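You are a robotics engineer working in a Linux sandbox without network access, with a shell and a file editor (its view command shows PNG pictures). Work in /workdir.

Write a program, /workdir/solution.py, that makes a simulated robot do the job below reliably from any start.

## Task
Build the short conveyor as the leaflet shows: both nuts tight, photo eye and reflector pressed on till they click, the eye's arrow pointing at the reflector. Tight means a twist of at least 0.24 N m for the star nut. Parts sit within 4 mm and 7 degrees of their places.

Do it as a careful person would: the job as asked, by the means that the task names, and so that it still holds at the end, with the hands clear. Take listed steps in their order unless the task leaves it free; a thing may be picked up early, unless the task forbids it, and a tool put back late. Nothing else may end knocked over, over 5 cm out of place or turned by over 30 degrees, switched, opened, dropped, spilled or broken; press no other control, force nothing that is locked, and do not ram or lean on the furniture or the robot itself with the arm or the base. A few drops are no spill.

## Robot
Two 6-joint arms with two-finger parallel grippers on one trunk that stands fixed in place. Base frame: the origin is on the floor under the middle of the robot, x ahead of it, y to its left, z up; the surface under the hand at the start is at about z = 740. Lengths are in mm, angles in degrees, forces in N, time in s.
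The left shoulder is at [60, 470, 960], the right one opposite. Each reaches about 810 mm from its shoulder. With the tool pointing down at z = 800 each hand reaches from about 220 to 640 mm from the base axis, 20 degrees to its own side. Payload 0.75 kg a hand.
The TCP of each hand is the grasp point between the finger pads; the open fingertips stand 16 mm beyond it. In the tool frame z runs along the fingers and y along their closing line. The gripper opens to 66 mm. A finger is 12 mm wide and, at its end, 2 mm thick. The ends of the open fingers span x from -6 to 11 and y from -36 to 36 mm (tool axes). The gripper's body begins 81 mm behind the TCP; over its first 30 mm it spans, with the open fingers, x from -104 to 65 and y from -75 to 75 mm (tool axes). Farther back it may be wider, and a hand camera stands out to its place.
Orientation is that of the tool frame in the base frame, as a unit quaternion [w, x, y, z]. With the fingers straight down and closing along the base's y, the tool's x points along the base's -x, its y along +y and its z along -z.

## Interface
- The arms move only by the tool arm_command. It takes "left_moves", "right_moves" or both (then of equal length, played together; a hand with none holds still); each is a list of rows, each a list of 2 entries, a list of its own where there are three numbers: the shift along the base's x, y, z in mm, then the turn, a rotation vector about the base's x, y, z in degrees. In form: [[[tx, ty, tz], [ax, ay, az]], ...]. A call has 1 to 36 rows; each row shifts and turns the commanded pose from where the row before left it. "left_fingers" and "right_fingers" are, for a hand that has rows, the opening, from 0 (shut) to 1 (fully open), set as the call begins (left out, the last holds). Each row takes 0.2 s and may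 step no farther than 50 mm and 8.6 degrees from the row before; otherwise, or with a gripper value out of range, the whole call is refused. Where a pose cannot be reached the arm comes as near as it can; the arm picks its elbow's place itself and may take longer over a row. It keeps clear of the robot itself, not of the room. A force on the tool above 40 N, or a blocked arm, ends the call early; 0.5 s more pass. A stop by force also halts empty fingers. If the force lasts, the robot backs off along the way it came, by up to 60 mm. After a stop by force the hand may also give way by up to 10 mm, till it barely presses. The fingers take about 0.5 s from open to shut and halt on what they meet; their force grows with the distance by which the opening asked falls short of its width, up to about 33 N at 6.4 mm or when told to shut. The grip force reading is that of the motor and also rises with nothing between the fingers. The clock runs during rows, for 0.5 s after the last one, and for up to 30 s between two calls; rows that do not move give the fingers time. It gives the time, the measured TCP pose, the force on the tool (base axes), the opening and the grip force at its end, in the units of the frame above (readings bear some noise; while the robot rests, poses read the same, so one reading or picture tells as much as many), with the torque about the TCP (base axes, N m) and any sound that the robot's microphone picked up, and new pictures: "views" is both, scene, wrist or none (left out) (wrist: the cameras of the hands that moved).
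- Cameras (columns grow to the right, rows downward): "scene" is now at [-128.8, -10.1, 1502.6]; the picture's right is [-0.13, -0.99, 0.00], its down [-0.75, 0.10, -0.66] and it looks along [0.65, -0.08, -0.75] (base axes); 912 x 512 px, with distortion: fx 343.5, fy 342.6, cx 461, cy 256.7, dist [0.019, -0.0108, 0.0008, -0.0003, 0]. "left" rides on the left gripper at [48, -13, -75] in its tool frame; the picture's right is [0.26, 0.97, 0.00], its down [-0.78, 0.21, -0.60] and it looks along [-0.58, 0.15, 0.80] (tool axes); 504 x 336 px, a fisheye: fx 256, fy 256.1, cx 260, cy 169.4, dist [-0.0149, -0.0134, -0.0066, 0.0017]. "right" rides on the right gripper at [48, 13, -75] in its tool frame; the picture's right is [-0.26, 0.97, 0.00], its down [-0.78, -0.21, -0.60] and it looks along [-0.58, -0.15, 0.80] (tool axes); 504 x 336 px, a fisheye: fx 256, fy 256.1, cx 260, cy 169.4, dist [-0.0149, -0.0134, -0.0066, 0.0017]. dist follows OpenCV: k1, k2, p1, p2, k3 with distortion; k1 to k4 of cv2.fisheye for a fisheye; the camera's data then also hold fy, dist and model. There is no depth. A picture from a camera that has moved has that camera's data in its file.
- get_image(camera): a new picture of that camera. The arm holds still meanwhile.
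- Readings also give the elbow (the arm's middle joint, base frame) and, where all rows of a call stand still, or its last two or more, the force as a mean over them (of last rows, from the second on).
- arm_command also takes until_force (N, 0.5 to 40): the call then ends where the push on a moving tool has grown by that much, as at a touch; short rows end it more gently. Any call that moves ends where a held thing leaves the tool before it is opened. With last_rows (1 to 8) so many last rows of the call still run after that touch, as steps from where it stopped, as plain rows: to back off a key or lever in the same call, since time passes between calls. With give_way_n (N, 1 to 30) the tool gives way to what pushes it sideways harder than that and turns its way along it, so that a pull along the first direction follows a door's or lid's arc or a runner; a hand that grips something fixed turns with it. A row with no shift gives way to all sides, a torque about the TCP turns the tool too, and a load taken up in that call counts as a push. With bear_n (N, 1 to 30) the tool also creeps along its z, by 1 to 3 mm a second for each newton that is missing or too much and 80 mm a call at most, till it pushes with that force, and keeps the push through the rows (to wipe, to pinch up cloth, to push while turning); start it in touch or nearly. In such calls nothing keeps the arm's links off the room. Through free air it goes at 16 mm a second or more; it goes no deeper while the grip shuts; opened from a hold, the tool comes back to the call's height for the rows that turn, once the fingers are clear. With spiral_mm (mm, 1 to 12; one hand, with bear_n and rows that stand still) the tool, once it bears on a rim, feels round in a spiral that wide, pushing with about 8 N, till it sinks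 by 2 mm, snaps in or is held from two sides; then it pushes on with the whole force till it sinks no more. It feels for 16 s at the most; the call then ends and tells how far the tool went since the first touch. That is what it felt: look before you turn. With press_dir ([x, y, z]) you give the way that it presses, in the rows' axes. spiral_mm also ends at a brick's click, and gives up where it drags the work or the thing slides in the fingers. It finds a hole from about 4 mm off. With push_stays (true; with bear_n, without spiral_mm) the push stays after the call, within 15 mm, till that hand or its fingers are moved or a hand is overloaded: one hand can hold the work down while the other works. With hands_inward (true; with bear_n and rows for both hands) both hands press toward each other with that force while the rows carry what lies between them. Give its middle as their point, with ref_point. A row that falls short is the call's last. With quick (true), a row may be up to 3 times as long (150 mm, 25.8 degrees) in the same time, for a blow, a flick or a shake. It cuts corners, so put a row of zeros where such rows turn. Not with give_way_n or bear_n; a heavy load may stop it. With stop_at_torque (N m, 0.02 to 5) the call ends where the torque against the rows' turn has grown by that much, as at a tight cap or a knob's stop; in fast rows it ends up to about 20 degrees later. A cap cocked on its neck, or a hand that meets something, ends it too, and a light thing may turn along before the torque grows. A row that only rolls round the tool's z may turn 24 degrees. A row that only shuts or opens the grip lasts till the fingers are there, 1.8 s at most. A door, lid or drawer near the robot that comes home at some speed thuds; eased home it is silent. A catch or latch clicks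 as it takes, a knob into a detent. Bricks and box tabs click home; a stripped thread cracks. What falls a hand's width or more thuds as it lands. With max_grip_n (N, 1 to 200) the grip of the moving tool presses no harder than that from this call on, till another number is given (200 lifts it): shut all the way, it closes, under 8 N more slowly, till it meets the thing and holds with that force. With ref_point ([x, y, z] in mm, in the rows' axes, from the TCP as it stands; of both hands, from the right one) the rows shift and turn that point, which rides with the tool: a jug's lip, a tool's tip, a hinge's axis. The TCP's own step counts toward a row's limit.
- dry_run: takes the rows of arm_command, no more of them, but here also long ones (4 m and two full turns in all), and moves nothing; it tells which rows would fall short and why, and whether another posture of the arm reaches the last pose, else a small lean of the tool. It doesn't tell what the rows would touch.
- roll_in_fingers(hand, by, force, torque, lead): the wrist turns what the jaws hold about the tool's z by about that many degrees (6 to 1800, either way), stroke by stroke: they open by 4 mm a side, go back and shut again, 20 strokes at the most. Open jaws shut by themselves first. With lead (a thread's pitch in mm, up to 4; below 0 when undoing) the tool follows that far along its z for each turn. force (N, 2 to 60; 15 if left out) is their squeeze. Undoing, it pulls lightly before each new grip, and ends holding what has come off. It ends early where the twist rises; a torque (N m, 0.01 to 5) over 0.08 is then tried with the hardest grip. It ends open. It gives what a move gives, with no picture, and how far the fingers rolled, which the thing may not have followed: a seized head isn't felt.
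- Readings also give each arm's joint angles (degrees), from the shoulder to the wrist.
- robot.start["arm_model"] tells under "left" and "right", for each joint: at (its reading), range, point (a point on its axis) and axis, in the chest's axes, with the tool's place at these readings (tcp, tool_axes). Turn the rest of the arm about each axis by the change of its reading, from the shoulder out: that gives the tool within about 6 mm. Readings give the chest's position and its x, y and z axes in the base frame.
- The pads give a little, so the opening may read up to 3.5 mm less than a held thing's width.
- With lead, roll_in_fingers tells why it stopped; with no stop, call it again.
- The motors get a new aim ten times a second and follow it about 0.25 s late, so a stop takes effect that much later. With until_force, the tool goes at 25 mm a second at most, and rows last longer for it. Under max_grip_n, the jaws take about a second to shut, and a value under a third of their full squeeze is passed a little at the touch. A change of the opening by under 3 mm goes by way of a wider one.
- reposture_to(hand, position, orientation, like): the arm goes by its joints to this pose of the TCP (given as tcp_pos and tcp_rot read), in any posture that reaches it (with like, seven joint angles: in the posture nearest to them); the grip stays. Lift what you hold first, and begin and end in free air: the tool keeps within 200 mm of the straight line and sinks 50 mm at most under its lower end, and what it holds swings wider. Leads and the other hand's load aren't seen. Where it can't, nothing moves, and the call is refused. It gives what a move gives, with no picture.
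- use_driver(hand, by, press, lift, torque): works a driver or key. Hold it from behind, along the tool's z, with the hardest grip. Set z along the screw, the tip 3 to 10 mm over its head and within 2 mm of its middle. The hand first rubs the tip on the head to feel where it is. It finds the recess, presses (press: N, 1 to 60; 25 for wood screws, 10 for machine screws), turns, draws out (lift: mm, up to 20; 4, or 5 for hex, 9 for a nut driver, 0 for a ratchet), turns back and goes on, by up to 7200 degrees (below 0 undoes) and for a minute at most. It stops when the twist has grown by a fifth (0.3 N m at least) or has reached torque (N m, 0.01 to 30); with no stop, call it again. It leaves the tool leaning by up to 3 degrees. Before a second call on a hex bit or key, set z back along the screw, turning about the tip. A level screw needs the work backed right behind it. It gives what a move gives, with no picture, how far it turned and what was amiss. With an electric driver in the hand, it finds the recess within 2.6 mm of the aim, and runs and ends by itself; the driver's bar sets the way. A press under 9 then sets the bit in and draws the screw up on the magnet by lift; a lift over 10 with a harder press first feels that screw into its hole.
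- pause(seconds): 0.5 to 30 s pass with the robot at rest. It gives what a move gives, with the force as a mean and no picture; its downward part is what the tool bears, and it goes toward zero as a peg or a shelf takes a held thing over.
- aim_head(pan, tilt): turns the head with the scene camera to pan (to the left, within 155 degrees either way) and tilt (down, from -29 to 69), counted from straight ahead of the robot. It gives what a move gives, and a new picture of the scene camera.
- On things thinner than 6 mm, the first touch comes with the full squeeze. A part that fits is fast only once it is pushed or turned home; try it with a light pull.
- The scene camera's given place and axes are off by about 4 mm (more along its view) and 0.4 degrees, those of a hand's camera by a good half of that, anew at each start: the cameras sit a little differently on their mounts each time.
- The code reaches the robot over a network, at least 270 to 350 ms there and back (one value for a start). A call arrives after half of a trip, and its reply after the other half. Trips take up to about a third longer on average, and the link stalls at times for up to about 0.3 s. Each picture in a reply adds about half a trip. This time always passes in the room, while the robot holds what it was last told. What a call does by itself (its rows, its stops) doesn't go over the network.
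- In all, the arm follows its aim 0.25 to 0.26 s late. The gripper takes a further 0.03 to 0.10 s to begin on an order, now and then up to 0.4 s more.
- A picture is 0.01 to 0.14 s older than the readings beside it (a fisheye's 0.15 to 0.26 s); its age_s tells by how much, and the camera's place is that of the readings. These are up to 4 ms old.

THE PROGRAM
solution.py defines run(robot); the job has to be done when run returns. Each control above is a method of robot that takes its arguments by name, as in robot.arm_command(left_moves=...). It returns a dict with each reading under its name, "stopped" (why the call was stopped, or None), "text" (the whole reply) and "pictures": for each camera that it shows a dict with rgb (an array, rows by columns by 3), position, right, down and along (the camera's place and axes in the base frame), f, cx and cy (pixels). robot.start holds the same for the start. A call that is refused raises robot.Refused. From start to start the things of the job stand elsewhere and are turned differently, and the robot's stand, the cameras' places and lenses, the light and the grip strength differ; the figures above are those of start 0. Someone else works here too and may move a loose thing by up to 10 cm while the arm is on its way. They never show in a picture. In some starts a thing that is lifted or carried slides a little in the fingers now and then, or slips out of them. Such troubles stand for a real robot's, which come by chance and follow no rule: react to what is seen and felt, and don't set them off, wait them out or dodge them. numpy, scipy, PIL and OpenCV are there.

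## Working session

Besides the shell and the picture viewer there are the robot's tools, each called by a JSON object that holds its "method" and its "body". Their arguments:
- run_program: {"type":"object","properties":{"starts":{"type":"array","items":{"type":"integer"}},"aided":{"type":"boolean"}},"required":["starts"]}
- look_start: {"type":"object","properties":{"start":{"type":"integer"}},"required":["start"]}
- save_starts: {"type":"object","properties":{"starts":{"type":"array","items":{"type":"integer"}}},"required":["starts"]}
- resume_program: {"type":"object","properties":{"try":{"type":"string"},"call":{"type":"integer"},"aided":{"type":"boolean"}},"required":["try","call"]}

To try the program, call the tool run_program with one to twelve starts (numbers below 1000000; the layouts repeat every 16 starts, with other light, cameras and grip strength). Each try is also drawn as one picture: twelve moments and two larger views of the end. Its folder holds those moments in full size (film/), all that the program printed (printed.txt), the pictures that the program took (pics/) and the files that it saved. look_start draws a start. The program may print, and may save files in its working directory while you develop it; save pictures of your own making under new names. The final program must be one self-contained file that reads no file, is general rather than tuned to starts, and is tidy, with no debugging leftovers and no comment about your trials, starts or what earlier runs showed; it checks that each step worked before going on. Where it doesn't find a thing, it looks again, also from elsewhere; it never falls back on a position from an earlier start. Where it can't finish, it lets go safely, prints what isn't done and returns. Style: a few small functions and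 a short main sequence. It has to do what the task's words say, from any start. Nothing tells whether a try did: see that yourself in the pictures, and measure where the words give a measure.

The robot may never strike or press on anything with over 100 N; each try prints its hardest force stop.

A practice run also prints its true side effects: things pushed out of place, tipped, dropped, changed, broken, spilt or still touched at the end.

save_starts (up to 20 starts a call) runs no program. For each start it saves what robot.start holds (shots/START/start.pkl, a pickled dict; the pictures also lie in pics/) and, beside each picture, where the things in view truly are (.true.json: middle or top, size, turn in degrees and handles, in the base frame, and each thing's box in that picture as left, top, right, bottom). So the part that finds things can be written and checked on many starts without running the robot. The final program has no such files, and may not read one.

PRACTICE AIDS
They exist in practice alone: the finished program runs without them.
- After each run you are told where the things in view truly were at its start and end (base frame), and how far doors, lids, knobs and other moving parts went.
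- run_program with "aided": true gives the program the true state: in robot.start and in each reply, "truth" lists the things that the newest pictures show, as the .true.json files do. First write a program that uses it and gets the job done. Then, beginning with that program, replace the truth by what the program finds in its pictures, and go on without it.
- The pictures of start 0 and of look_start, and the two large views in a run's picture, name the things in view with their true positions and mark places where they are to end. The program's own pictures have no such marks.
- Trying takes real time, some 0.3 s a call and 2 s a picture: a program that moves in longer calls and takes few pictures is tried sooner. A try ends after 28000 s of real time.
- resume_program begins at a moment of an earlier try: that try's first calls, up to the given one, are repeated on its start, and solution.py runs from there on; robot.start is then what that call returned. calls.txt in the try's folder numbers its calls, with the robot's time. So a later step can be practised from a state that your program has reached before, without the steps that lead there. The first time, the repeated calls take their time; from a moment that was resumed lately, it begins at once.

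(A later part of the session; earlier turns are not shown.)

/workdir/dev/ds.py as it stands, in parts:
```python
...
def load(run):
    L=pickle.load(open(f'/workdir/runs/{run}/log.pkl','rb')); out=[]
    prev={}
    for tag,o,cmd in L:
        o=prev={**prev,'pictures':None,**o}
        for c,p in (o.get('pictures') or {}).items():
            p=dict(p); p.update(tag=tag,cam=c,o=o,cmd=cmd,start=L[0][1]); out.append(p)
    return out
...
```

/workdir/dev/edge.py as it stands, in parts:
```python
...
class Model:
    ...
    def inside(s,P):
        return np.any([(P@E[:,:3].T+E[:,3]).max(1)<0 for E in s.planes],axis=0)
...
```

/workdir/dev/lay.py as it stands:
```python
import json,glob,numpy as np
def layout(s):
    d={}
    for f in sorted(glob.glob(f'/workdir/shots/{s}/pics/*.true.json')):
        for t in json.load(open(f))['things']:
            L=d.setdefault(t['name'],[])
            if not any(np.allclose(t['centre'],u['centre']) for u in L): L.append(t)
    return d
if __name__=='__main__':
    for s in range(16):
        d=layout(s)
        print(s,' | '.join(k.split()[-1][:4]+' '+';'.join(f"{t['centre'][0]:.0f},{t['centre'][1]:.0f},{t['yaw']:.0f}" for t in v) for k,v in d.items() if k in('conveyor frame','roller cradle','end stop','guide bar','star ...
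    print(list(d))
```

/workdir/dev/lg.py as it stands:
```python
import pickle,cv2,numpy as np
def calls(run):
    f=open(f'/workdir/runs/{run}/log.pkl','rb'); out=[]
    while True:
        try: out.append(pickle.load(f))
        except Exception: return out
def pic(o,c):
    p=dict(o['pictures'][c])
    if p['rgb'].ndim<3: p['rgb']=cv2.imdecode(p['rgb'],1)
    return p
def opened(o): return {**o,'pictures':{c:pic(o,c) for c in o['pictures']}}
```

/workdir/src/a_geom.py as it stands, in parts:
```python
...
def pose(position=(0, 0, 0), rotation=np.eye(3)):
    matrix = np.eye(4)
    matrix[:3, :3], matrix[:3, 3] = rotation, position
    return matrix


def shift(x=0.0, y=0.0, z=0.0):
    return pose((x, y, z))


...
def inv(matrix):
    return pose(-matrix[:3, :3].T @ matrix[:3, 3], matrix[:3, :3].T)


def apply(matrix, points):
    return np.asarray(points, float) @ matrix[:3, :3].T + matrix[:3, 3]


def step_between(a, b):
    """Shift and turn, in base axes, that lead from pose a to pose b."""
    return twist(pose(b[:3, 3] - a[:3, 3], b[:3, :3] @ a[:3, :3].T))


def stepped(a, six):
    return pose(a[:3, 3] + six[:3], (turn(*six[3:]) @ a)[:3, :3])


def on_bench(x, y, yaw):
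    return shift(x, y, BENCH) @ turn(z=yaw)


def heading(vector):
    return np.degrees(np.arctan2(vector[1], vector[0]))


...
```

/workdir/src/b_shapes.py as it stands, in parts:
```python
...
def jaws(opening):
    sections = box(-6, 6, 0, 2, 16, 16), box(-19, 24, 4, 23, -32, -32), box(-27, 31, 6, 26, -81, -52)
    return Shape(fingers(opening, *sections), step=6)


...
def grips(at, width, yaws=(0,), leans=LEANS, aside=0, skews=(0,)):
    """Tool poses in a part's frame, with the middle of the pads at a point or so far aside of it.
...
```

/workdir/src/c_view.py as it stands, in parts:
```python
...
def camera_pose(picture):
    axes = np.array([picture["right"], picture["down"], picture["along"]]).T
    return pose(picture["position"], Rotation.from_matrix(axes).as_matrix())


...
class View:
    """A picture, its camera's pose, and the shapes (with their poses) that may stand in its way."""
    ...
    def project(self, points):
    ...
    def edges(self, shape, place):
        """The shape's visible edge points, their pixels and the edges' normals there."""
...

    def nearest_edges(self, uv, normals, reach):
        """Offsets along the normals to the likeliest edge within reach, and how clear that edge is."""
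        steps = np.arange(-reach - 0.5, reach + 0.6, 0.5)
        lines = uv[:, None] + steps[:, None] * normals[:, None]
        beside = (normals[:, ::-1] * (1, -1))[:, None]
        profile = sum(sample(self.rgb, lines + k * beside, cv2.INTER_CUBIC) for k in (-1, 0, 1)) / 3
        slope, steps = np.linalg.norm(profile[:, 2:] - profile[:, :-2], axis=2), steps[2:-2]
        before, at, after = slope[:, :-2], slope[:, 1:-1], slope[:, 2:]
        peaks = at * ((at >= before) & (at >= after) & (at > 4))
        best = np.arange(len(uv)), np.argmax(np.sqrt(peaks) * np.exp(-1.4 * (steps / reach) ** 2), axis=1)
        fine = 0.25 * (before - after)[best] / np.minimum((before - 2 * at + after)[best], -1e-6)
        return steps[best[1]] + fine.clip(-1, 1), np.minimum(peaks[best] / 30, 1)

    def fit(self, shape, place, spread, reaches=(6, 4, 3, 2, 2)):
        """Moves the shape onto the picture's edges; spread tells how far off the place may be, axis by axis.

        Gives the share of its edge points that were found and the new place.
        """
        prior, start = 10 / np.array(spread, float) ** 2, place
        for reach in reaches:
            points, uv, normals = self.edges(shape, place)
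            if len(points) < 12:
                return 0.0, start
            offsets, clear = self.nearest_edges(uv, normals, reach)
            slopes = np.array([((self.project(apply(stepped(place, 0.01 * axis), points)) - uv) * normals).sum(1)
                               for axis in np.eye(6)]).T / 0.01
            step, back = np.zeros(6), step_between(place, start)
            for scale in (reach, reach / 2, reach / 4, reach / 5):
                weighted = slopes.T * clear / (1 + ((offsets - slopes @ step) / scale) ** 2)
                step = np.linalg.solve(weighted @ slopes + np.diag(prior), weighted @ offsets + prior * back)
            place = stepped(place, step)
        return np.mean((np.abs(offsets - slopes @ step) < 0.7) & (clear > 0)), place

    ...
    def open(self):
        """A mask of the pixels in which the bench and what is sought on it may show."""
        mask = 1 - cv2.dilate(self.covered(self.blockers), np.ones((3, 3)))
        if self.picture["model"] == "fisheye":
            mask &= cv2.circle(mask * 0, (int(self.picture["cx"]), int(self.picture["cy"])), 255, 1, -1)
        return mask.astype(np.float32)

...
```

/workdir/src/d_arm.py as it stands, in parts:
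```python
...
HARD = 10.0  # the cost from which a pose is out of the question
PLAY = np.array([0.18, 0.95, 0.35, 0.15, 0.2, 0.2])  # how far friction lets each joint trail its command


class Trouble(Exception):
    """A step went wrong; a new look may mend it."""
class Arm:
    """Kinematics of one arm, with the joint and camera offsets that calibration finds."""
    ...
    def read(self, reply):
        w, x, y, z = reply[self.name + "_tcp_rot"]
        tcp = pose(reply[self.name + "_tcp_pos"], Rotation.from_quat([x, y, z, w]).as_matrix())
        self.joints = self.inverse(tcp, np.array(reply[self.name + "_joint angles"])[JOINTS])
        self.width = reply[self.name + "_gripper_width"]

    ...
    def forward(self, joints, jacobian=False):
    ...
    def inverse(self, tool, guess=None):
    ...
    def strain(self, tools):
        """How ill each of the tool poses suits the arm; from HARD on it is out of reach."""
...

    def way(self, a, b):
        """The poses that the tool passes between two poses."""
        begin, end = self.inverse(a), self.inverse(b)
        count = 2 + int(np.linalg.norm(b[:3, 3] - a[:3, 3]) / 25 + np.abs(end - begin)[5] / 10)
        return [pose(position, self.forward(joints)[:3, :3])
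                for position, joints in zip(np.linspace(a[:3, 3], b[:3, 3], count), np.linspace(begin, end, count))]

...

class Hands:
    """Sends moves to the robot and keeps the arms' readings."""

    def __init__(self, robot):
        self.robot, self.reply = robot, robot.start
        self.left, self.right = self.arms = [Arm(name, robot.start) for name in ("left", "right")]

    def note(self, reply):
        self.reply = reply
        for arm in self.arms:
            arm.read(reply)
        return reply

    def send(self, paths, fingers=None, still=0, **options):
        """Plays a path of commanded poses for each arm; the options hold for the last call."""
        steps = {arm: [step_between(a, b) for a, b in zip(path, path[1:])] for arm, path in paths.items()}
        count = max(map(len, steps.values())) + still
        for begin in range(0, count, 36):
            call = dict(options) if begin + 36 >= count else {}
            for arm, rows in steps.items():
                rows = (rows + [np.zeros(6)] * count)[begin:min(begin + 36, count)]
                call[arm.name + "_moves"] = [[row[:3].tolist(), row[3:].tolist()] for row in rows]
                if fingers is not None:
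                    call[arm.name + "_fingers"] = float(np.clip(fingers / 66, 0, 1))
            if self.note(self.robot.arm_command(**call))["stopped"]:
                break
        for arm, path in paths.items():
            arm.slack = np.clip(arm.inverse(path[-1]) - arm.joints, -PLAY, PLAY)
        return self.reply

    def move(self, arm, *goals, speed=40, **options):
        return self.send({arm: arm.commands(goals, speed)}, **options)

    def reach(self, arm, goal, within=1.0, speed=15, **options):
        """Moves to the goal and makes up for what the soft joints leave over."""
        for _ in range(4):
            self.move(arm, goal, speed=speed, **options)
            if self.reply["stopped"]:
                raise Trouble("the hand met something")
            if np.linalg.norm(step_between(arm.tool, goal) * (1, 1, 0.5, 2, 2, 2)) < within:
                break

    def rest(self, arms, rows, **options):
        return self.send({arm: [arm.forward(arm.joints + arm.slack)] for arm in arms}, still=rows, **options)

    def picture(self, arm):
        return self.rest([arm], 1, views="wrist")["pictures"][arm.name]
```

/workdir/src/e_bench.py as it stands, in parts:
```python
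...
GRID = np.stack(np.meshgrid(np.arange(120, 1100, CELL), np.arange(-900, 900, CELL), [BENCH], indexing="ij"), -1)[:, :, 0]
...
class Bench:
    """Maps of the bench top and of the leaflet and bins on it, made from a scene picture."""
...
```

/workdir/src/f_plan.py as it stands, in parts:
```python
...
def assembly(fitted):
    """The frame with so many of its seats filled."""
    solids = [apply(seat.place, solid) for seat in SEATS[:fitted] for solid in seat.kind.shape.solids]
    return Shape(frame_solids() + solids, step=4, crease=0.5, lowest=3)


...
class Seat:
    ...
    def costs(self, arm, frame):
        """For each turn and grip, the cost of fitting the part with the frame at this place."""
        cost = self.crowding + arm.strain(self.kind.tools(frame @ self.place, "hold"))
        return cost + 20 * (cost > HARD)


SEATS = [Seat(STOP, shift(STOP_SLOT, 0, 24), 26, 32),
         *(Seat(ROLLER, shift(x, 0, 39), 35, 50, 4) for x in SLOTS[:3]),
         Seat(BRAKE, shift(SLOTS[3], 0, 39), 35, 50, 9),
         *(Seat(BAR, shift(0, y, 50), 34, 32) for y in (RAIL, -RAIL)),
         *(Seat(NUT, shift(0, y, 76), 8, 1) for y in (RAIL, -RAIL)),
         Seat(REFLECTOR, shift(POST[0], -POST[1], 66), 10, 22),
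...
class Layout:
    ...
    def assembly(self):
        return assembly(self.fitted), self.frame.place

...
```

```bash
cd /workdir/dev && cat > t21.py <<'E'
from sol import *
data=pickle.load(open('/tmp/jd.pkl','rb'))
L=calls('010_start0'); arm=Arm('left',opened(L[0][4]))
for d in data:
    d['J']=np.array([arm.forward(q*(1 if 'left' in d['name'] else np.array([-1,1,1,-1,1,-1])),True)[1] if 0 else Arm.forward(arm,q,True)[1] for q in d['obs']])
def sim(d,x,keep):
    W0,W1,b1=x[:6],np.r_[0,x[6:8],0,0,0],np.r_[0,x[8:10],0,0,0]; R=np.abs(d['RR']); R=R[:,[1]]*np.ones(6) if same else R
    C=d['Q']+d['JI']@np.array([0,2,6,0,0,0.]); mid=C+b1*R; W=np.abs(W0+W1*R); out=[]; k0=d['ends'][0]; off=np.zeros(6); q=d['obs'][0]; off=q-mid[k0]
    for e,o in zip(d['ends'][1:],d['obs'][1:]):
        p=q.copy()
        for k in range(k0+1,e+1): p=np.minimum(np.maximum(p,mid[k]+off-W[k]),mid[k]+off+W[k])
        out.append(p-o)
        # update
        moved=np.abs(o-q)>0.25
        s=np.clip(mid[e]+off-o,-W[e],W[e]); sp=mid[e]+off-p
        s=np.where(moved,keep*sp+(1-keep)*s,s)
        off=o+s-mid[e]; q=o; k0=e
    return np.array(out)
def errs(x,keep):
    E=[];S=[]
    for d in data:
        e=sim(d,x,keep); E.append(np.einsum('nij,nj->ni',d['J'][1:],e)); S.append(np.abs(np.diff(d['obs'],axis=0)).max(1)<8)
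    return np.vstack(E),np.concatenate(S)
for same in (False,True):
  for keep in (0,.5,1):
    x0=np.array([.13,.4,.3,.14,.22,.18,.75,.3,1.4,.3])
    def f(x):
        E,S=errs(x,keep); return (E*(1,1,.5,2,2,2)*np.where(S,1,.3)[:,None]).ravel()
    x=least_squares(f,x0,loss='soft_l1',max_nfev=10).x; E,S=errs(x,keep)
    print(same,keep,x,'small',np.sqrt((E[S]**2).mean(0)),'big',np.sqrt((E[~S]**2).mean(0)))
E=errs(np.r_[PLAY,0,0,0,0],0)[0]; print('old',np.sqrt((E[S]**2).mean(0)),np.sqrt((E[~S]**2).mean(0)))
E
time python3 t21.py
```

```text
False 0 [ 0.16  0.6   0.47  0.11  0.24  0.15  0.6   0.05  1.73 -1.36] small [1.13 1.19 1.75 0.21 0.21 0.21] big [4.99 3.95 4.63 0.62 0.8  0.56]
False 0.5 [ 0.17  0.73  0.29  0.11  0.19  0.16  0.46  0.3   2.16 -1.58] small [0.86 0.93 1.35 0.18 0.17 0.2 ] big [5.21 3.89 4.27 0.61 0.82 0.55]
False 1 [ 0.15  0.65  0.32  0.07  0.13  0.1   0.48  0.11  2.18 -0.69] small [0.84 0.9  1.38 0.18 0.17 0.2 ] big [5.55 3.87 4.57 0.62 0.83 0.58]
True 0 [ 0.16  0.46  0.51  0.11  0.24  0.15  0.72 -0.01  1.98 -0.2 ] small [1.14 1.18 1.75 0.21 0.21 0.21] big [5.04 3.95 4.78 0.61 0.83 0.56]
True 0.5 [0.17 0.61 0.32 0.11 0.19 0.15 0.55 0.11 2.   0.21] small [0.88 0.93 1.38 0.18 0.17 0.2 ] big [5.17 3.92 4.31 0.6  0.85 0.55]
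True 1 [ 0.15  0.59  0.37  0.07  0.14  0.1   0.53 -0.    1.82  0.49] small [0.85 0.9  1.38 0.18 0.18 0.2 ] big [5.35 3.97 4.47 0.62 0.85 0.58]
old [1.3  1.23 3.17 0.29 0.3  0.22] [5.45 3.8  7.43 0.79 1.   0.56]
real	0m33.737s
user	0m31.367s
sys	0m0.258s
```

```bash
cd /workdir/dev && cat > t22.py <<'E'
from sol import *
run=sys.argv[1]; C=calls(run)
for f in sorted(glob.glob(f'/workdir/runs/{run}/ov/*.pkl')):
    cam,P0,P,sc,tag,uv=pickle.load(open(f,'rb')); n=int(f[-10:-6]); o=C[n][4]
    if tag not in sys.argv[2:] or not o.get('truth'): continue
    tr=o['truth']; tr=tr if isinstance(tr,list) else sum(tr.values(),[])
    t=min(tr,key=lambda t:np.linalg.norm(np.array(t.get('middle',t.get('top')))[:2]-P[:2,3]))
    print(n,tag,list(o['pictures']),f'{sc:.2f}',len(uv),P[:3,3],'%.1f'%heading(P[:3,0]),P[:2,2]*57.3,'|',{k:v for k,v in t.items() if 'box' not in k and k!='handles'})
E
python3 t22.py 010_start0 look_at_frame look_at | cut -c1-230
```

```text
Traceback (most recent call last):
  File "/workdir/dev/t22.py", line 4, in <module>
    cam,P0,P,sc,tag,uv=pickle.load(open(f,'rb')); n=int(f[-10:-6]); o=C[n][4]
                                                    ~~~^^^^^^^^^^^
ValueError: invalid literal for int() with base 10: '025_'
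```

```bash
cd /workdir/dev && sed -i 's/n=int(f\[-10:-6\])/n=int(os.path.basename(f)[:4])/' t22.py && python3 t22.py 010_start0 look_at_frame look_at | cut -c1-230; python3 - <<'E'
import sys; sys.path.insert(0,'/workdir/dev')
from lg import *
C=calls('010_start0')
for n in (216,221): print(C[n][4]['truth'])
E
```

```text
[{'name': 'conveyor frame', 'centre': [388.0, 5.0, 780.0], 'size': [350.0, 232.0, 84.0], 'yaw': 180.0, 'tilt': 1, 'foot_top_z': [735.0, 824.0]}, {'name': 'plain roller', 'centre': [368.0, 273.0, 769.0], 'size': [48.0, 48.0, 170.0], 'yaw': -3.0, 'tilt': 90, 'foot_top_z': [745.0, 793.0]}, {'name': 'plain roller', 'centre': [502.0, 5.0, 827.0], 'size': [48.0, 48.0, 170.0], 'yaw': 1.0, 'tilt': 89, 'foot_top_z': [791.0, 863.0]}, {'name': 'plain roller', 'centre': [608.0, 259.0, 769.0], 'size': [48.0, 48.0, 170.0], 'yaw': -3.0, 'tilt': 90, 'foot_top_z': [745.0, 793.0]}, {'name': 'brake roller', 'centre': [448.0, 268.0, 769.0], 'size': [48.0, 48.0, 170.0], 'yaw': -3.0, 'tilt': 90, 'foot_top_z': [745.0, 793.0]}, {'name': 'end stop', 'centre': [232.0, 5.0, 790.0], 'size': [20.0, 170.0, 60.0], 'yaw': 180.0, 'tilt': 1, 'foot_top_z': [760.0, 821.0]}, {'name': 'guide bar', 'centre': [520.0, 480.0, 753.0], 'size': [350.0, 20.0, 26.0], 'yaw': 0.0, 'tilt': 0, 'foot_top_z': [740.0, 766.0]}, {'name': 'guide bar', 'centre': [488.0, -571.0, 753.0], 'size': [350.0, 20.0, 26.0], 'yaw': 0.0, 'tilt': 0, 'foot_top_z': [740.0, 766.0]}, {'name': 'star nut', 'centre': [293.0, 209.0, 750.0], 'size': [32.0, 32.0, 20.0], 'yaw': -150.0, 'tilt': 0, 'foot_top_z': [740.0, 760.0]}, {'name': 'star nut', 'centre': [553.0, -305.0, 750.0], 'size': [32.0, 32.0, 20.0], 'yaw': -129.0, 'tilt': 0, 'foot_top_z': [740.0, 760.0]}, {'name': 'photo eye', 'centre': [307.0, -379.0, 759.0], 'size': [28.0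, 20.0, 38.0], 'yaw': 30.0, 'tilt': 0, 'foot_top_z': [740.0, 778.0]}, {'name': 'reflector', 'centre': [318.0, -445.0, 762.0], 'size': [34.0, 20.0, 44.0], 'yaw': 81.0, 'tilt': 0, 'foot_top_z': [740.0, 784.0]}, {'name': 'roller cradle', 'centre': [488.0, 266.0, 746.0], 'size': [120.0, 300.0, 12.0], 'yaw': -93.0, 'tilt': 0, 'foot_top_z': [740.0, 752.0]}, {'name': 'leaflet', 'centre': [826.0, -162.0, 873.0], 'size': [420.0, 193.0, 265.0], 'yaw': -97.0, 'tilt': 0, 'foot_top_z': [740.0, 1005.0]}]
[{'name': 'conveyor frame', 'centre': [388.0, 5.0, 780.0], 'size': [350.0, 232.0, 84.0], 'yaw': 180.0, 'tilt': 1, 'foot_top_z': [735.0, 824.0]}, {'name': 'plain roller', 'centre': [368.0, 273.0, 769.0], 'size': [48.0, 48.0, 170.0], 'yaw': -3.0, 'tilt': 90, 'foot_top_z': [745.0, 793.0]}, {'name': 'plain roller', 'centre': [502.0, 5.0, 818.0], 'size': [48.0, 48.0, 170.0], 'yaw': 0.0, 'tilt': 90, 'foot_top_z': [784.0, 852.0]}, {'name': 'plain roller', 'centre': [608.0, 259.0, 769.0], 'size': [48.0, 48.0, 170.0], 'yaw': -3.0, 'tilt': 90, 'foot_top_z': [745.0, 793.0]}, {'name': 'brake roller', 'centre': [448.0, 268.0, 769.0], 'size': [48.0, 48.0, 170.0], 'yaw': -3.0, 'tilt': 90, 'foot_top_z': [745.0, 793.0]}, {'name': 'end stop', 'centre': [232.0, 5.0, 790.0], 'size': [20.0, 170.0, 60.0], 'yaw': 180.0, 'tilt': 1, 'foot_top_z': [760.0, 821.0]}, {'name': 'guide bar', 'centre': [520.0, 480.0, 753.0], 'size': [350.0, 20.0, 26.0], 'yaw': 0.0, 'tilt': 0, 'foot_top_z': [740.0, 766.0]}, {'name': 'guide bar', 'centre': [488.0, -571.0, 753.0], 'size': [350.0, 20.0, 26.0], 'yaw': 0.0, 'tilt': 0, 'foot_top_z': [740.0, 766.0]}, {'name': 'star nut', 'centre': [293.0, 209.0, 750.0], 'size': [32.0, 32.0, 20.0], 'yaw': -150.0, 'tilt': 0, 'foot_top_z': [740.0, 760.0]}, {'name': 'star nut', 'centre': [553.0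, -305.0, 750.0], 'size': [32.0, 32.0, 20.0], 'yaw': -129.0, 'tilt': 0, 'foot_top_z': [740.0, 760.0]}, {'name': 'photo eye', 'centre': [307.0, -379.0, 759.0], 'size': [28.0, 20.0, 38.0], 'yaw': 30.0, 'tilt': 0, 'foot_top_z': [740.0, 778.0]}, {'name': 'reflector', 'centre': [318.0, -445.0, 762.0], 'size': [34.0, 20.0, 44.0], 'yaw': 81.0, 'tilt': 0, 'foot_top_z': [740.0, 784.0]}, {'name': 'roller cradle', 'centre': [488.0, 266.0, 746.0], 'size': [120.0, 300.0, 12.0], 'yaw': -93.0, 'tilt': 0, 'foot_top_z': [740.0, 752.0]}, {'name': 'leaflet', 'centre': [826.0, -162.0, 873.0], 'size': [420.0, 193.0, 265.0], 'yaw': -97.0, 'tilt': 0, 'foot_top_z': [740.0, 1005.0]}]Traceback (most recent call last):
  File "/workdir/dev/t22.py", line 7, in <module>
    t=min(tr,key=lambda t:np.linalg.norm(np.array(t.get('middle',t.get('top')))[:2]-P[:2,3]))
  File "/workdir/dev/t22.py", line 7, in <lambda>
    t=min(tr,key=lambda t:np.linalg.norm(np.array(t.get('middle',t.get('top')))[:2]-P[:2,3]))
                                         ~~~~~~~~~~~~~~~~~~~~~~~~~~~~~~~~~~~~~~^^^^
IndexError: too many indices for array: array is 0-dimensional, but 1 were indexed
```

```bash
cd /workdir/dev && cat > t22.py <<'E'
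from sol import *
np.set_printoptions(precision=1)
for run in [a for a in sys.argv[1:] if 'start' in a]:
  C=calls(run)
  for f in sorted(glob.glob(f'/workdir/runs/{run}/ov/*.pkl')):
    cam,P0,P,sc,tag,uv=pickle.load(open(f,'rb')); n=int(os.path.basename(f)[:4]); o=C[n][4]
    if tag not in sys.argv[2:] or not o.get('truth') or sc<.4: continue
    a=list(o['pictures'])[0]
    if tag=='look_in_hand':
        arm=Arm(a,opened(C[0][4]))
        continue
    t=min(o['truth'],key=lambda t:np.linalg.norm(np.array(t['centre'])[:2]-P[:2,3]))
    dz={'conveyor frame':42,'guide bar':13,'star nut':10,'end stop':30,'photo eye':19,'reflector':22}.get(t['name'],0)
    c=apply(P,(0,0,dz)); sh=np.array([60,470 if a=='left' else -470]); d=cam[:2,3]-sh; r=np.linalg.norm(d); e=c-t['centre']
    print(run[-2:],n,tag[5:],a,t['name'],f'{sc:.2f}',len(uv),'r%.0f'%r,'lean%.0f'%np.degrees(np.arccos(-Rotation.from_quat(np.roll(o[a+'_tcp_rot'],-1)).as_matrix()[2,2])),'err rad,tan,z',np.array([e[:2]@d/r,np.cross(d,e[:2])/r,e[2]]),'w',o[a+'_gripper_width'])
E
python3 t22.py 010_start0 010_start5 010_start8 look_at_frame look_at 2>/dev/null| cut -c1-230; python3 lay.py | cut -c1-200 | head -40
```

```text
t0 27 at right guide bar 0.85 243 r415 lean4 err rad,tan,z [-3.2 -8.6  0.5] w 65.7
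t0 29 at right guide bar 0.82 252 r412 lean4 err rad,tan,z [ 1.4 -4.4  1. ] w 65.7
t0 31 at right guide bar 0.84 249 r414 lean3 err rad,tan,z [ 0.9 -5.   1.3] w 65.7
t0 50 at left guide bar 1.00 168 r494 lean7 err rad,tan,z [1.9 2.6 0.6] w 66.0
t0 52 at left guide bar 0.80 251 r501 lean7 err rad,tan,z [1.5 3.1 0.7] w 66.0
t0 72 at right star nut 0.41 68 r421 lean4 err rad,tan,z [ 4.2  2.5 -0. ] w 65.8
t0 72 at right star nut 0.90 68 r421 lean4 err rad,tan,z [ 4.6 -1.3 -0.5] w 65.8
t0 74 at right star nut 0.97 68 r403 lean3 err rad,tan,z [ 4.6 -1.2 -1.1] w 65.8
t0 95 at left star nut 0.87 68 r485 lean9 err rad,tan,z [ 1.3  2.5 -0.5] w 66.0
t0 97 at left star nut 0.93 68 r493 lean9 err rad,tan,z [ 1.3  2.7 -1.2] w 66.0
t0 116 at_frame left conveyor frame 0.80 361 r524 lean32 err rad,tan,z [ 3.7  3.  -0. ] w 49.7
t0 124 at_frame right conveyor frame 0.82 873 r435 lean5 err rad,tan,z [ 3.8 -1.7  0.6] w 43.8
t0 136 at_frame left conveyor frame 0.79 216 r532 lean29 err rad,tan,z [2.9 1.2 0.1] w 42.2
t0 140 at_frame left conveyor frame 0.72 244 r595 lean4 err rad,tan,z [3.5 2.2 0. ] w 43.9
t0 148 at_frame right conveyor frame 0.80 789 r361 lean3 err rad,tan,z [ 2.  -2.4  0.7] w 43.9
t0 160 at_frame left conveyor frame 0.69 221 r537 lean4 err rad,tan,z [4.4 0.9 2. ] w 41.9
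t0 166 at right end stop 0.87 170 r462 lean3 err rad,tan,z [5.7 0.9 0.1] w 66.0
t0 168 at right end stop 0.93 165 r463 lean3 err rad,tan,z [6.4 0.8 0. ] w 66.0
t0 179 at_frame right conveyor frame 0.67 288 r451 lean3 err rad,tan,z [-1.6 -3.6  2.1] w 19.4
t0 184 at_frame right conveyor frame 0.63 225 r453 lean3 err rad,tan,z [-1.2 -3.5  2. ] w 19.4
t0 200 at left plain roller 0.98 108 r480 lean7 err rad,tan,z [ 3.7 -0.8 -0.2] w 65.9
t0 203 at left plain roller 0.93 104 r478 lean7 err rad,tan,z [3.7 0.8 0.3] w 65.9
t0 216 at_frame left conveyor frame 0.69 26 r560 lean45 err rad,tan,z [3.1 1.5 1.6] w 47.3
t5 29 at right guide bar 1.00 240 r583 lean17 err rad,tan,z [-2.2 -1.7  0.6] w 66.2
t5 31 at right guide bar 1.00 140 r598 lean18 err rad,tan,z [-2.2 -1.7  1.3] w 66.2
t5 56 at left guide bar 1.00 243 r336 lean2 err rad,tan,z [ 3.  -1.3  1. ] w 65.9
t5 58 at left guide bar 1.00 241 r335 lean3 err rad,tan,z [ 2.1 -0.   1.5] w 65.9
t5 78 at right star nut 0.76 68 r353 lean3 err rad,tan,z [-3.7  1.6 -0.2] w 65.7
t5 80 at right star nut 0.88 68 r351 lean3 err rad,tan,z [-3.8  1.7 -0.8] w 65.7
t5 98 at left star nut 0.75 69 r488 lean8 err rad,tan,z [ 2.5 -1.2 -0.6] w 65.8
t5 100 at left star nut 0.97 68 r499 lean8 err rad,tan,z [ 3.  -1.2 -1.4] w 65.8
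t8 27 at right guide bar 1.00 164 r500 lean10 err rad,tan,z [0.  1.3 0.6] w 66.2
t8 30 at right guide bar 1.00 246 r505 lean10 err rad,tan,z [-1.1  0.9  1.1] w 66.2
t8 52 at left guide bar 1.00 160 r464 lean3 err rad,tan,z [ 0.2 -0.1  0.8] w 65.9
t8 54 at left guide bar 0.88 243 r460 lean3 err rad,tan,z [-0.3  0.2  1.8] w 65.9
0 fram 544,-78,-88 | stop 562,-453,79 | bar 297,-46,-89;349,-111,90 | nut 473,-308,-145;553,-305,-129 | eye 307,-379,30 | refl 318,-445,81 | crad 486,266,-93
1 fram 512,47,-88 | stop 653,-296,148 | bar 302,69,-88;351,14,-88 | nut 436,-217,-5;525,-202,-173 | eye 304,-257,-46 | refl 418,-281,-67 | crad 544,393,-86
2 fram 543,-73,-95 | stop 616,-459,89 | bar 301,-76,-87;364,-75,-88 | nut 482,-345,-123;387,-388,-104 | eye 353,-309,-64 | refl 430,-522,-19 | crad 515,250,-76
3 fram 527,35,-89 | stop 696,-314,-136 | bar 309,-37,-87;360,14,-91 | nut 368,-229,88;466,-290,-156 | eye 535,-234,68 | refl 357,-302,29
4 fram 494,-22,-90 | stop 532,-348,21 | bar 268,-59,-90;341,-12,-86 | nut 443,-274,67;448,-331,-24 | eye 381,-343,70 | refl 360,-448,-3
5 fram 544,3,-99 | stop 512,-344,-41 | bar 305,191,87;364,34,92 | nut 317,-200,-91;368,-199,171 | eye 350,-288,16 | refl 386,-437,-155 | crad 510,387,-116
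6 fram 470,30,-90 | stop 642,-82,-174 | bar 273,-68,91;317,11,-90 | nut 469,-221,-160;512,-335,-105 | eye 350,-224,155 | refl 368,-348,6 | crad 436,363,-98
7 fram 542,4,-87 | stop 551,-223,-91 | bar 306,-33,-84;388,-16,-89 | nut 597,-318,123;532,-323,113 | eye 347,-310,-107 | refl 359,-405,-35
8 fram 547,82,-87 | stop 507,-248,-178 | bar 303,48,-88;356,63,-94 | nut 560,-210,127;452,-298,-86 | eye 373,-176,150 | refl 420,-366,-73 | crad 471,395,-83
9 fram 529,-42,-88 | stop 559,-389,163 | bar 314,-76,-90;371,-78,-89 | nut 467,-297,-167;415,-495,-130 | eye 357,-314,-148 | refl 311,-389,20
10 fram 551,73,-86 | stop 603,-225,108 | bar 311,89,-85;381,94,-92 | nut 516,-143,83;464,-325,-85 | eye 479,-236,-6 | refl 443,-158,144 | crad 516,412,-87
11 fram 521,-28,-87 | stop 696,-294,113 | bar 294,18,-89;348,-66,-86 | nut 563,-288,-19;538,-391,-34 | eye 449,-308,-6 | refl 375,-352,28 | crad 459,327,-83
12 fram 550,26,-91 | stop 676,-338,57 | bar 310,-59,86;394,26,-90 | nut 406,-312,-64;471,-404,21 | eye 339,-270,92 | refl 314,-351,100 | crad 451,375,-87
13 fram 524,110,-93 | stop 392,-347,-166 | bar 291,147,93;352,132,-85 | nut 625,-158,-126;616,-286,131 | eye 326,-97,-76 | refl 320,-160,-170 | crad 562,419,-82
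14 fram 624,-51,88 | stop 790,-355,62 | bar 412,-62,-84;467,-76,-90 | nut 514,-311,-115;572,-349,81 | eye 451,-297,-116 | refl 496,-492,-144 | crad 590,281,-79
15 fram 534,-6,-89 | stop 477,-475,176 | bar 309,40,-89;370,-21,-91 | nut 497,-230,112;421,-400,51 | eye 479,-346,-71 | refl 343,-380,177 | crad 530,331,-103
['conveyor frame', 'plain roller', 'brake roller', 'end stop', 'guide bar', 'star nut', 'photo eye', 'reflector', 'roller cradle']
```

```bash
cd /workdir/dev && cat t13.py; cat t16.py | head -12; python3 - <<'E'
from sol import *
S=pickle.load(open('/tmp/survey.pkl','rb'))
print(type(S), len(S))
E
python3 ov.py 010_start0 s=1.3 160_0 166 
```

```text
from sol import *
ims=[]; W={}
for s in map(int,sys.argv[1:]):
    L=calls(f'008_start{s}'); o=[c[4] for c in L if c[1]=='scene'][0]; p=pic(o,'scene'); v=View(p,camera_pose(p)); t0=time.time()
    b=Bench(v); top=b.pixels; v.open=v.open*top
    found=[(t.kind,t.place) for t in find_parts(v,KIT)]; out=[]; D=[]; W[s]=[(k.name,P) for k,P in found]
    for k,P in found:
        t=min((t for t in o['truth'] if k.name in t['name'] and 'cradle' not in t['name']),key=lambda t:np.linalg.norm(t['centre'][:2]-P[:2,3]))
        m=360 if k in(FRAME,EYE) else 60 if k is NUT else 180
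        d=P[:2,3]-t['centre'][:2]; D.append(d); d=d-D[0]; out.append(f"{k.name[:3]} {d[0]:.0f},{d[1]:.0f},{(heading(P[:3,0])-t['yaw']+m/2)%m-m/2:.0f}{'' if P[2,2]>.9 else ' TIP'}")
    print(s,len(found),round(time.time()-t0),'|'.join(out))
pickle.dump(W,open('/tmp/survey.pkl','wb'))
from sol import *
np.set_printoptions(precision=0)
W=pickle.load(open('/tmp/survey.pkl','rb')); K={k.name:k for k in KIT}
def lean(T): return np.degrees(np.arccos(np.clip(-T[2,2],-1,1)))
for s in map(int,sys.argv[1:]):
    L=calls(f'008_start{s}'); st=opened(L[0][4]); arms=[Arm(n,st) for n in('left','right')]
    p=pic([c[4] for c in L if c[1]=='scene'][0],'scene'); b=Bench(View(p,camera_pose(p))); T=[Thing(K[n],P) for n,P in W[s]]; t0=time.time()
    lay=Layout(arms,b,T); way=lay.way_to_stand(); out=[]; todo=list(lay.parts)
    def say(p,part): out.append(f"{part.kind.name[:3]} {p.arm.name[0].upper()}{p.cost:.0f}/{lean(p.pick):.0f}"+('' if p.spot is None else f">{planar(p.spot)}"))
    for seat in sorted(SEATS,key=lambda s:s.kind is not BAR):
        if seat.kind.raised: continue
        p,part=min(((lay.plan(q,seat,way),q) for q in todo if q.kind is seat.kind),key=lambda x:x[0].cost); todo.remove(part)
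<class 'dict'> 12
```

View /workdir/runs/010_start0/film.png

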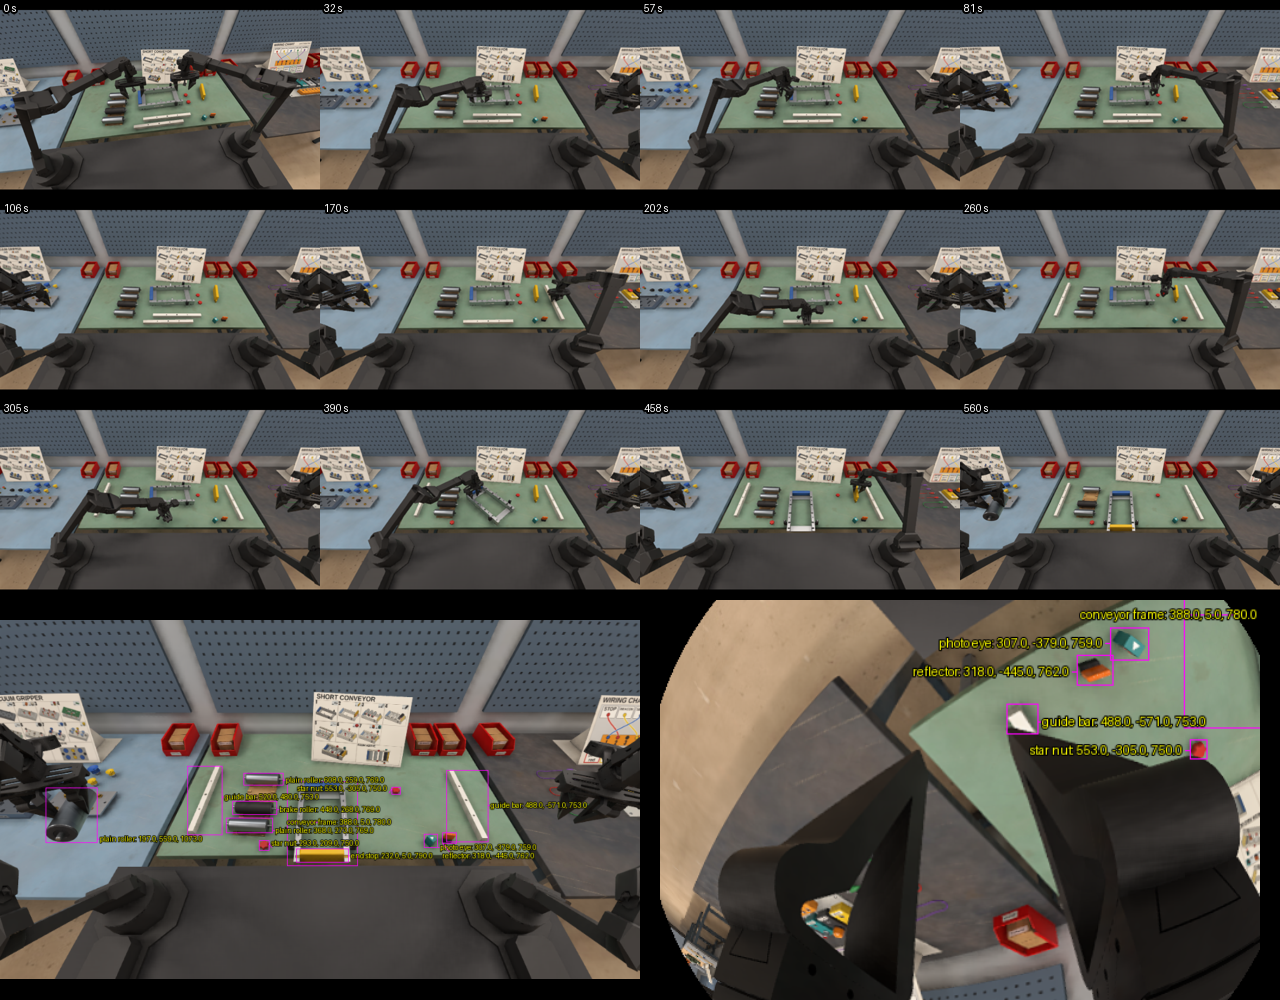

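```bash
cd /workdir/dev && python3 - <<'E'
from sol import *
C=calls('010_start0'); last=None
for c in C:
    for t in c[4].get('truth') or []:
        if t['name']=='conveyor frame':
            k=(t['centre'],t['yaw'],t['tilt'],t['foot_top_z'])
            if k!=last: print(c[0],c[1],k); last=k
for s in (0,1,2,3,4,5,6,7,8,9,13,14):
    L=calls(f'008_start{s}'); p=pic([c[4] for c in L if c[1]=='scene'][0],'scene'); b=Bench(View(p,camera_pose(p)))
    print(s,[GRID[b.inside[:,j]>0,j,0].min() for j in (225-25,225,225+25)],end=' | ')
E
grep -n "stopped" ../runs/010_start0/dev.txt | grep -v '~' | cut -c1-200; sed -n '/>drag/,/>fill/p' ../runs/010_start0/dev.txt | grep -v '~' | cut -c1-130 | head -80
```

```text
0  ([544.0, -78.0, 782.0], -88.0, 0, [740.0, 824.0])
131 look_at_frame ([508.0, -75.0, 782.0], -106.0, 0, [740.0, 824.0])
132 look_at_frame ([483.0, -70.0, 783.0], -122.0, 0, [740.0, 825.0])
133 look_at_frame ([461.0, -58.0, 784.0], -137.0, 1, [740.0, 828.0])
134 look_at_frame ([461.0, -58.0, 782.0], -137.0, 0, [740.0, 824.0])
153 look_at_frame ([444.0, -48.0, 782.0], -144.0, 0, [740.0, 824.0])
154 look_at_frame ([429.0, -29.0, 782.0], -155.0, 0, [740.0, 825.0])
155 look_at_frame ([415.0, -18.0, 785.0], -164.0, 1, [740.0, 831.0])
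156 look_at_frame ([400.0, -6.0, 785.0], -173.0, 1, [740.0, 829.0])
157 look_at_frame ([389.0, 4.0, 782.0], -180.0, 0, [740.0, 824.0])
158 look_at_frame ([388.0, 5.0, 780.0], 180.0, 1, [735.0, 824.0])
0 [np.float64(248.0), np.float64(248.0), np.float64(248.0)] | 1 [np.float64(236.0), np.float64(236.0), np.float64(232.0)] | 2 [np.float64(240.0), np.float64(240.0), np.float64(236.0)] | 3 [np.float64(244.0), np.float64(244.0), np.float64(248.0)] | 4 [np.float64(216.0), np.float64(216.0), np.float64(216.0)] | 5 [np.float64(240.0), np.float64(244.0), np.float64(244.0)] | 6 [np.float64(212.0), np.float64(212.0), np.float64(216.0)] | 7 [np.float64(228.0), np.float64(232.0), np.float64(232.0)] | 8 [np.float64(236.0), np.float64(236.0), np.float64(236.0)] | 9 [np.float64(240.0), np.float64(240.0), np.float64(240.0)] | 13 [np.float64(236.0), np.float64(236.0), np.float64(240.0)] | 14 [np.float64(336.0), np.float64(336.0), np.float64(336.0)] | >drag #113 t318
 >travel #113 t318 left [ 467.6   80.4  855.4 -178.    30. ]
  . #114 z87 err [-0.8 -0.2 -0.2 -0.1  0.2 -0.2] F [ -2.   1. -10.] w 45.7 
  . #115 z115 err [ -1.   -0.1 -10.    1.8   0.1   0.3] F [-10.  15.   1.] w 49.7 
 >look_at_frame #116 t330 
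  fit 0116_0 0.80 [ 1.  -0.8 -0.   0.  -0.1  0.1]
 . #117 z76 err [ -3.2   1.  -13.3   1.1   0.9   0.1] F [-10.  13.   4.] w 49.7 
 . #118 z76 err [ -0.2   1.9 -12.7   0.8   0.8   0.3] F [ 1. -3. -3.] w 49.7 
 . #119 z76 err [ 1.3 -0.1 -7.1  0.4  0.3 -0.4] F [ 10. -12.  -6.] w 49.7 
 . #120 z76 err [ 1.1 -1.5  1.9 -0.1 -0.1 -0.1] F [ 12. -14.  -7.] w 49.7 
 . #121 z55 err [-1.1  0.   4.4 -0.3 -0.4  0.1] F [-11.  13.   5.] w 49.7 
 . #122 z55 err [ 0.4  0.4  0.2 -0.1 -0.2  0.1] F [-12.  14.   4.] w 49.7 
 >travel #122 t339 right [ 471.5 -247.   859.   -88.     0. ]
  . #123 z119 err [-1.2 -1.6 -6.3  0.5  1.  -0.1] F [-14.  -8.   1.] w 43.8 
 >look_at_frame #124 t346 
  fit 0124_0 0.82 [-0.5  1.   0.6  0.   0.1 -0.2]
 . #125 z74 err [-1.3  0.6 -3.8 -0.2  0.3  0.5] F [5. 1. 4.] w 43.8 
 . #126 z49 err [-3.3 -0.9 -5.4 -0.3  0.4  0.1] F [4. 2. 5.] w 43.8 
 . #127 z49 err [-3.1 -3.2 -5.6 -0.2  0.8 -0.4] F [-4. -1. -6.] w 43.8 
 . #128 z49 err [-1.2 -1.3 -2.9 -0.1  0.7 -0.3] F [-2. -1. -8.] w 43.8 
 . #129 z49 err [-0.7 -0.3 -1.3 -0.3  0.3  0.2] F [ 8.  4. -7.] w 43.8 
 >look_at_frame #136 t369 
  fit 0136_0 0.79 [-1.2  2.8  0.1 -0.  -0.1  0.8]
 >travel #136 t369 left [ 200.  564. 1050. -160.    0.]
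  . #137 z310 err [ 0.8 -3.7 16.   0.8 -1.2 -0. ] F [-1. -2. -9.] w 42.2 
 >travel #137 t375 right [ 200. -564. 1050.  160.    0.]
  . #138 z310 err [-3.6  7.3  8.2  0.1 -2.   0.2] F [-6.  5. -9.] w 42.2 
 >travel #138 t381 left [ 463.7   52.9  859.  -137.     0. ]
  . #139 z119 err [-1.3  0.8 -9.3  1.6  0.5 -0.2] F [-21.  23.  -2.] w 43.9 
 >look_at_frame #140 t391 
  fit 0140_0 0.72 [ 0.9 -0.4  0.  -0.  -0.   0. ]
 . #141 z74 err [ -3.9   1.1 -14.2   1.3   0.7  -0.1] F [ 4. -5.  5.] w 43.9 
 . #142 z74 err [ -3.3   2.6 -15.8   0.9   1.1  -0.1] F [ 6. -7. -4.] w 43.9 
 . #143 z74 err [-1.3  1.1 -7.   0.2  0.5  0.2] F [ 11. -12.  -5.] w 43.9 
 . #144 z74 err [ 0.3  0.3 -1.8  0.3  0.2  0.2] F [ 5. -5. -6.] w 43.9 
 . #145 z49 err [-0.7 -0.2  8.3 -0.1 -0.6 -0.2] F [-6.  7.  5.] w 43.9 
 . #146 z49 err [-1.2  1.4 -2.5  0.3  0.1 -0.2] F [-20.  20.   2.] w 43.9 
 >travel #146 t400 right [ 398.7 -232.1  859.  -137.     0. ]
  . #147 z119 err [-3.1 -1.  -2.7 -0.4 -0.2 -0.4] F [-10.  -9.   2.] w 43.9 
 >look_at_frame #148 t406 
  fit 0148_0 0.80 [-1.   0.6  0.7  0.1  0.1 -0. ]
 . #149 z75 err [ 0.1  2.6  1.3  0.  -0.5  0.7] F [3. 4. 6.] w 43.9 
 . #150 z75 err [-0.5 -0.6 -1.3  0.3  0.2  0.3] F [-2. -0.  4.] w 43.9 
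 . #151 z50 err [-0.7 -1.  -1.2  0.1  0.3  0. ] F [2. 2. 4.] w 43.9 
 >look_at_frame #160 t427 
  fit 0160_0 0.69 [ 0.3  0.3 -0.   0.  -0.   0.5]
 >travel #160 t427 left [ 200.  564. 1050. -160.    0.]
  . #161 z111 err [ 2.6 -2.   5.1 -0.5 -0.5  0.1] F [ 22. -21.  -2.] w 41.9 
  . #162 z310 err [ 3.7 -8.2 20.1 -1.1 -1.4 -0.2] F [-1. -2. -9.] w 41.9 
 >travel #162 t435 right [ 200. -564. 1050.  160.    0.]
  . #164 z310 err [-2.6  8.7  5.7  1.5 -1.3  0.1] F [-5.  6. -8.] w 41.7 
>fill #164 t444 seat0
```

```bash
cd /workdir && python3 - <<'E'
import re
p='src/d_arm.py'; s=open(p).read()
s=s.replace('''PLAY = np.array([0.18, 0.95, 0.35, 0.15, 0.2, 0.2])  # how far friction lets each joint trail its command
''','''PLAY = np.array([0.17, 0.62, 0.33, 0.11, 0.19, 0.15])  # how far friction lets each joint trail its command
MORE_PLAY, SAG = np.array([[0, 0.55, 0.1, 0, 0, 0], [0, 1.9, 0.3, 0, 0, 0]]) / 500  # for each mm of reach
''')
a=s.index('    def way(self, a, b):'); b=s.index('class Hands:')
s=s[:a]+'''    def way(self, a, b, step=25):
        """The poses that the tool passes between two poses."""
        begin, end = self.inverse(a), self.inverse(b)
        count = 2 + int(max(np.linalg.norm((b - a)[:3, 3]) / step, np.abs(end - begin)[[0, 3, 4, 5]].sum() / 7))
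        return [pose(position, self.forward(joints)[:3, :3])
                for position, joints in zip(np.linspace(a[:3, 3], b[:3, 3], count), np.linspace(begin, end, count))]

    def softness(self, joints):
        """How far the joints sag below their commands, and how far friction lets them trail."""
        out = np.linalg.norm((self.forward(joints)[:3, 3] - self.shoulder)[:2])
        return SAG * out, PLAY + MORE_PLAY * out

    def commands(self, goals=(), speed=40):
        """Commanded poses, one for each row, that lead the soft joints through the goals."""
        def command(joints):
            sag, play = self.softness(joints)
            return self.forward(joints - sag + slack * play)

        slack, turned = self.slack, self.joints
        path = [command(self.joints)]
        for a, b in zip([self.tool, *goals], goals):
            for tool in self.way(a, b, speed)[1:]:
                aim = self.inverse(tool) - self.offsets
                moving = np.abs(aim - turned) > 0.05
                slack, turned = np.where(moving, np.sign(aim - turned), slack), np.where(moving, aim, turned)
                step = step_between(path[-1], command(aim))
                rows = 1 + int(max(np.linalg.norm(step[:3]) / 49, np.linalg.norm(step[3:]) / 8.4))
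                path += [stepped(path[-1], step * (row + 1) / rows) for row in range(rows)]
        return path

    def took(self, command, before):
        """Notes where in its play each joint stands after a move."""
        sag, play = self.softness(self.joints)
        slack = np.clip((self.inverse(command) - self.joints + sag) / play, -1, 1)
        self.slack = np.where(np.abs(self.joints - before) > 0.25, (slack + np.sign(slack)) / 2, slack)


'''+s[b:]
a=s.index('    def send(self'); 
s=s[:a]+'''    def send(self, paths, fingers=None, still=0, **options):
        """Plays a path of commanded poses for each arm."""
        steps = {arm: [step_between(a, b) for a, b in zip(path, path[1:])] for arm, path in paths.items()}
        count, before = max(map(len, steps.values())) + still, {arm: arm.joints for arm in paths}
        for begin in range(0, count, 36):
            for arm, rows in steps.items():
                rows = (rows + [np.zeros(6)] * count)[begin:min(begin + 36, count)]
                options[arm.name + "_moves"] = [[row[:3].tolist(), row[3:].tolist()] for row in rows]
                if fingers is not None:
                    options[arm.name + "_fingers"] = float(np.clip(fingers / 66, 0, 1))
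            stopped = self.note(self.robot.arm_command(**options))["stopped"]
            if stopped:
                break
        for arm, path in paths.items():
            arm.took(arm.forward(arm.joints) if stopped else path[-1], before[arm])
        if stopped and "bear_n" not in options:
            raise Trouble(stopped)
        return self.reply

    def move(self, arm, *goals, speed=40, **options):
        return self.send({arm: arm.commands(goals, speed)}, **options)

    def reach(self, arm, goal, within=1.0, speed=15, **options):
        """Moves to the goal and makes up for what the soft joints leave over."""
        for _ in range(4):
            self.move(arm, goal, speed=speed, **options)
            if np.linalg.norm(step_between(arm.tool, goal) * (1, 1, 0.4, 2, 2, 2)) < within:
                break

    def rest(self, arms, rows, **options):
        return self.send({arm: arm.commands() for arm in arms}, still=rows, **options)

    def picture(self, arm):
        return self.rest([arm], 1, views="wrist")["pictures"][arm.name]


'''
open(p,'w').write(s)

p='src/c_view.py'; s=open(p).read()
s=s.replace('''            slopes = np.array([((self.project(apply(stepped(place, 0.01 * axis), points)) - uv) * normals).sum(1)
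                               for axis in np.eye(6)]).T / 0.01
''','''            slopes = self.slopes(place, points, uv, normals)
''')
s=s.replace('''    def nearest_edges(self''','''    def slopes(self, place, points, uv, normals):
        """How far edge points move along their normals as their shape shifts or turns about each axis."""
        return np.array([((self.project(apply(stepped(place, 0.01 * axis), points)) - uv) * normals).sum(1)
                         for axis in np.eye(6)]).T / 0.01

    def doubt(self, shape, place, point):
        """How far off a point of the shape would be after a fit from here, with edges a pixel off."""
        slopes = self.slopes(place, *self.edges(shape, place))
        lever = np.c_[np.eye(3), np.radians(np.cross(place[:3, :3] @ point, np.eye(3)))]
        return np.sqrt(np.trace(lever @ np.linalg.inv(slopes.T @ slopes + 0.01 * np.eye(6)) @ lever.T))

    def nearest_edges(self''')
open(p,'w').write(s)
E
cd dev && cat > t23.py <<'E'
from sol import *
C=calls('010_start0'); st=opened(C[0][4]); p=pic(C[216][4],'left'); F=on_bench(410,0,180)
arms=[Arm(n,st) for n in('left','right')]
for k,seat in enumerate(SEATS):
    arm=min(arms,key=lambda a:seat.costs(a,F).min()); c=seat.costs(arm,F); t,g=np.unravel_index(c.argmin(),c.shape); kind=seat.kind
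    held=inv(kind.grips[g].hold); goal=F@shift(z=seat.depth+12)@seat.place@kind.alike[t]@inv(held); R=[]; t0=time.time()
    for d in itertools.product((0,-40,40,-80,80),(0,-40,40,-80,80),(0,40)):
        tool=shift(*d)@goal; v=View(p,tool@arm.mount,[(jaws(kind.grips[g].width),tool),(kind.shape,tool@held)])
        R.append((v.doubt(assembly(k),F,seat.place[:3,3]),d,float(arm.strain(tool)),len(v.edges(assembly(k),F)[0])))
    print(k,kind.name,arm.name,'cost %.1f'%c.min(),'lean %.0f'%np.degrees(np.arccos(-goal[2,2])),'hover %.2f'%R[0][0],R[0][3],[(round(r[0],2),r[1],round(r[2],1),r[3]) for r in sorted(R,key=lambda r:r[0]+np.linalg.norm(r[1])/200+r[2]/10)[:2]],'%.1fs'%(time.time()-t0))
E
python3 t23.py | sed 's/np.float64//g'
```

```text
0 end stop right cost 0.1 lean 0 hover 0.44 237 [((0.44), (0, 0, 0), 0.1, 237), ((0.26), (0, -40, 0), 0.1, 432)] 1.0s
1 plain roller right cost 3.4 lean 36 hover 23.07 5 [((0.23), (-80, -40, 0), 1.5, 124), ((0.46), (40, -80, 40), 1.6, 160)] 0.8s
2 plain roller left cost 1.4 lean 25 hover 0.67 121 [((0.19), (0, 40, 0), 0.8, 216), ((0.17), (-40, 40, 0), 0.8, 271)] 0.9s
3 plain roller right cost 0.4 lean 16 hover 0.32 249 [((0.32), (0, 0, 0), 0.4, 249), ((0.15), (0, -40, 0), 0.4, 401)] 1.5s
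4 brake roller left cost 4.2 lean 25 hover 0.49 53 [((0.49), (0, 0, 0), 1.7, 53), ((0.27), (-40, -40, 0), 2.6, 146)] 1.1s
5 guide bar right cost 1.2 lean 0 hover 1.21 151 [((0.26), (-40, 40, 0), 0.6, 342), ((0.26), (-80, 40, 0), 0.2, 406)] 1.3s
6 guide bar left cost 1.2 lean 0 hover 1.38 111 [((0.27), (-40, -40, 0), 0.6, 286), ((0.24), (-80, -40, 0), 0.2, 346)] 1.3s
7 star nut right cost 0.9 lean 0 hover 0.42 241 [((0.42), (0, 0, 0), 0.3, 241), ((0.3), (-40, 0, 0), 0.1, 314)] 1.8s
8 star nut left cost 0.9 lean 0 hover 0.42 237 [((0.42), (0, 0, 0), 0.3, 237), ((0.29), (-40, 0, 0), 0.1, 308)] 1.9s
9 reflector left cost 0.4 lean 0 hover 0.43 357 [((0.2), (0, -40, 0), 0.1, 493), ((0.43), (0, 0, 0), 0.1, 357)] 2.7s
10 photo eye right cost 0.7 lean 0 hover 0.43 339 [((0.19), (0, 40, 0), 0.1, 532), ((0.43), (0, 0, 0), 0.1, 339)] 2.5s
```

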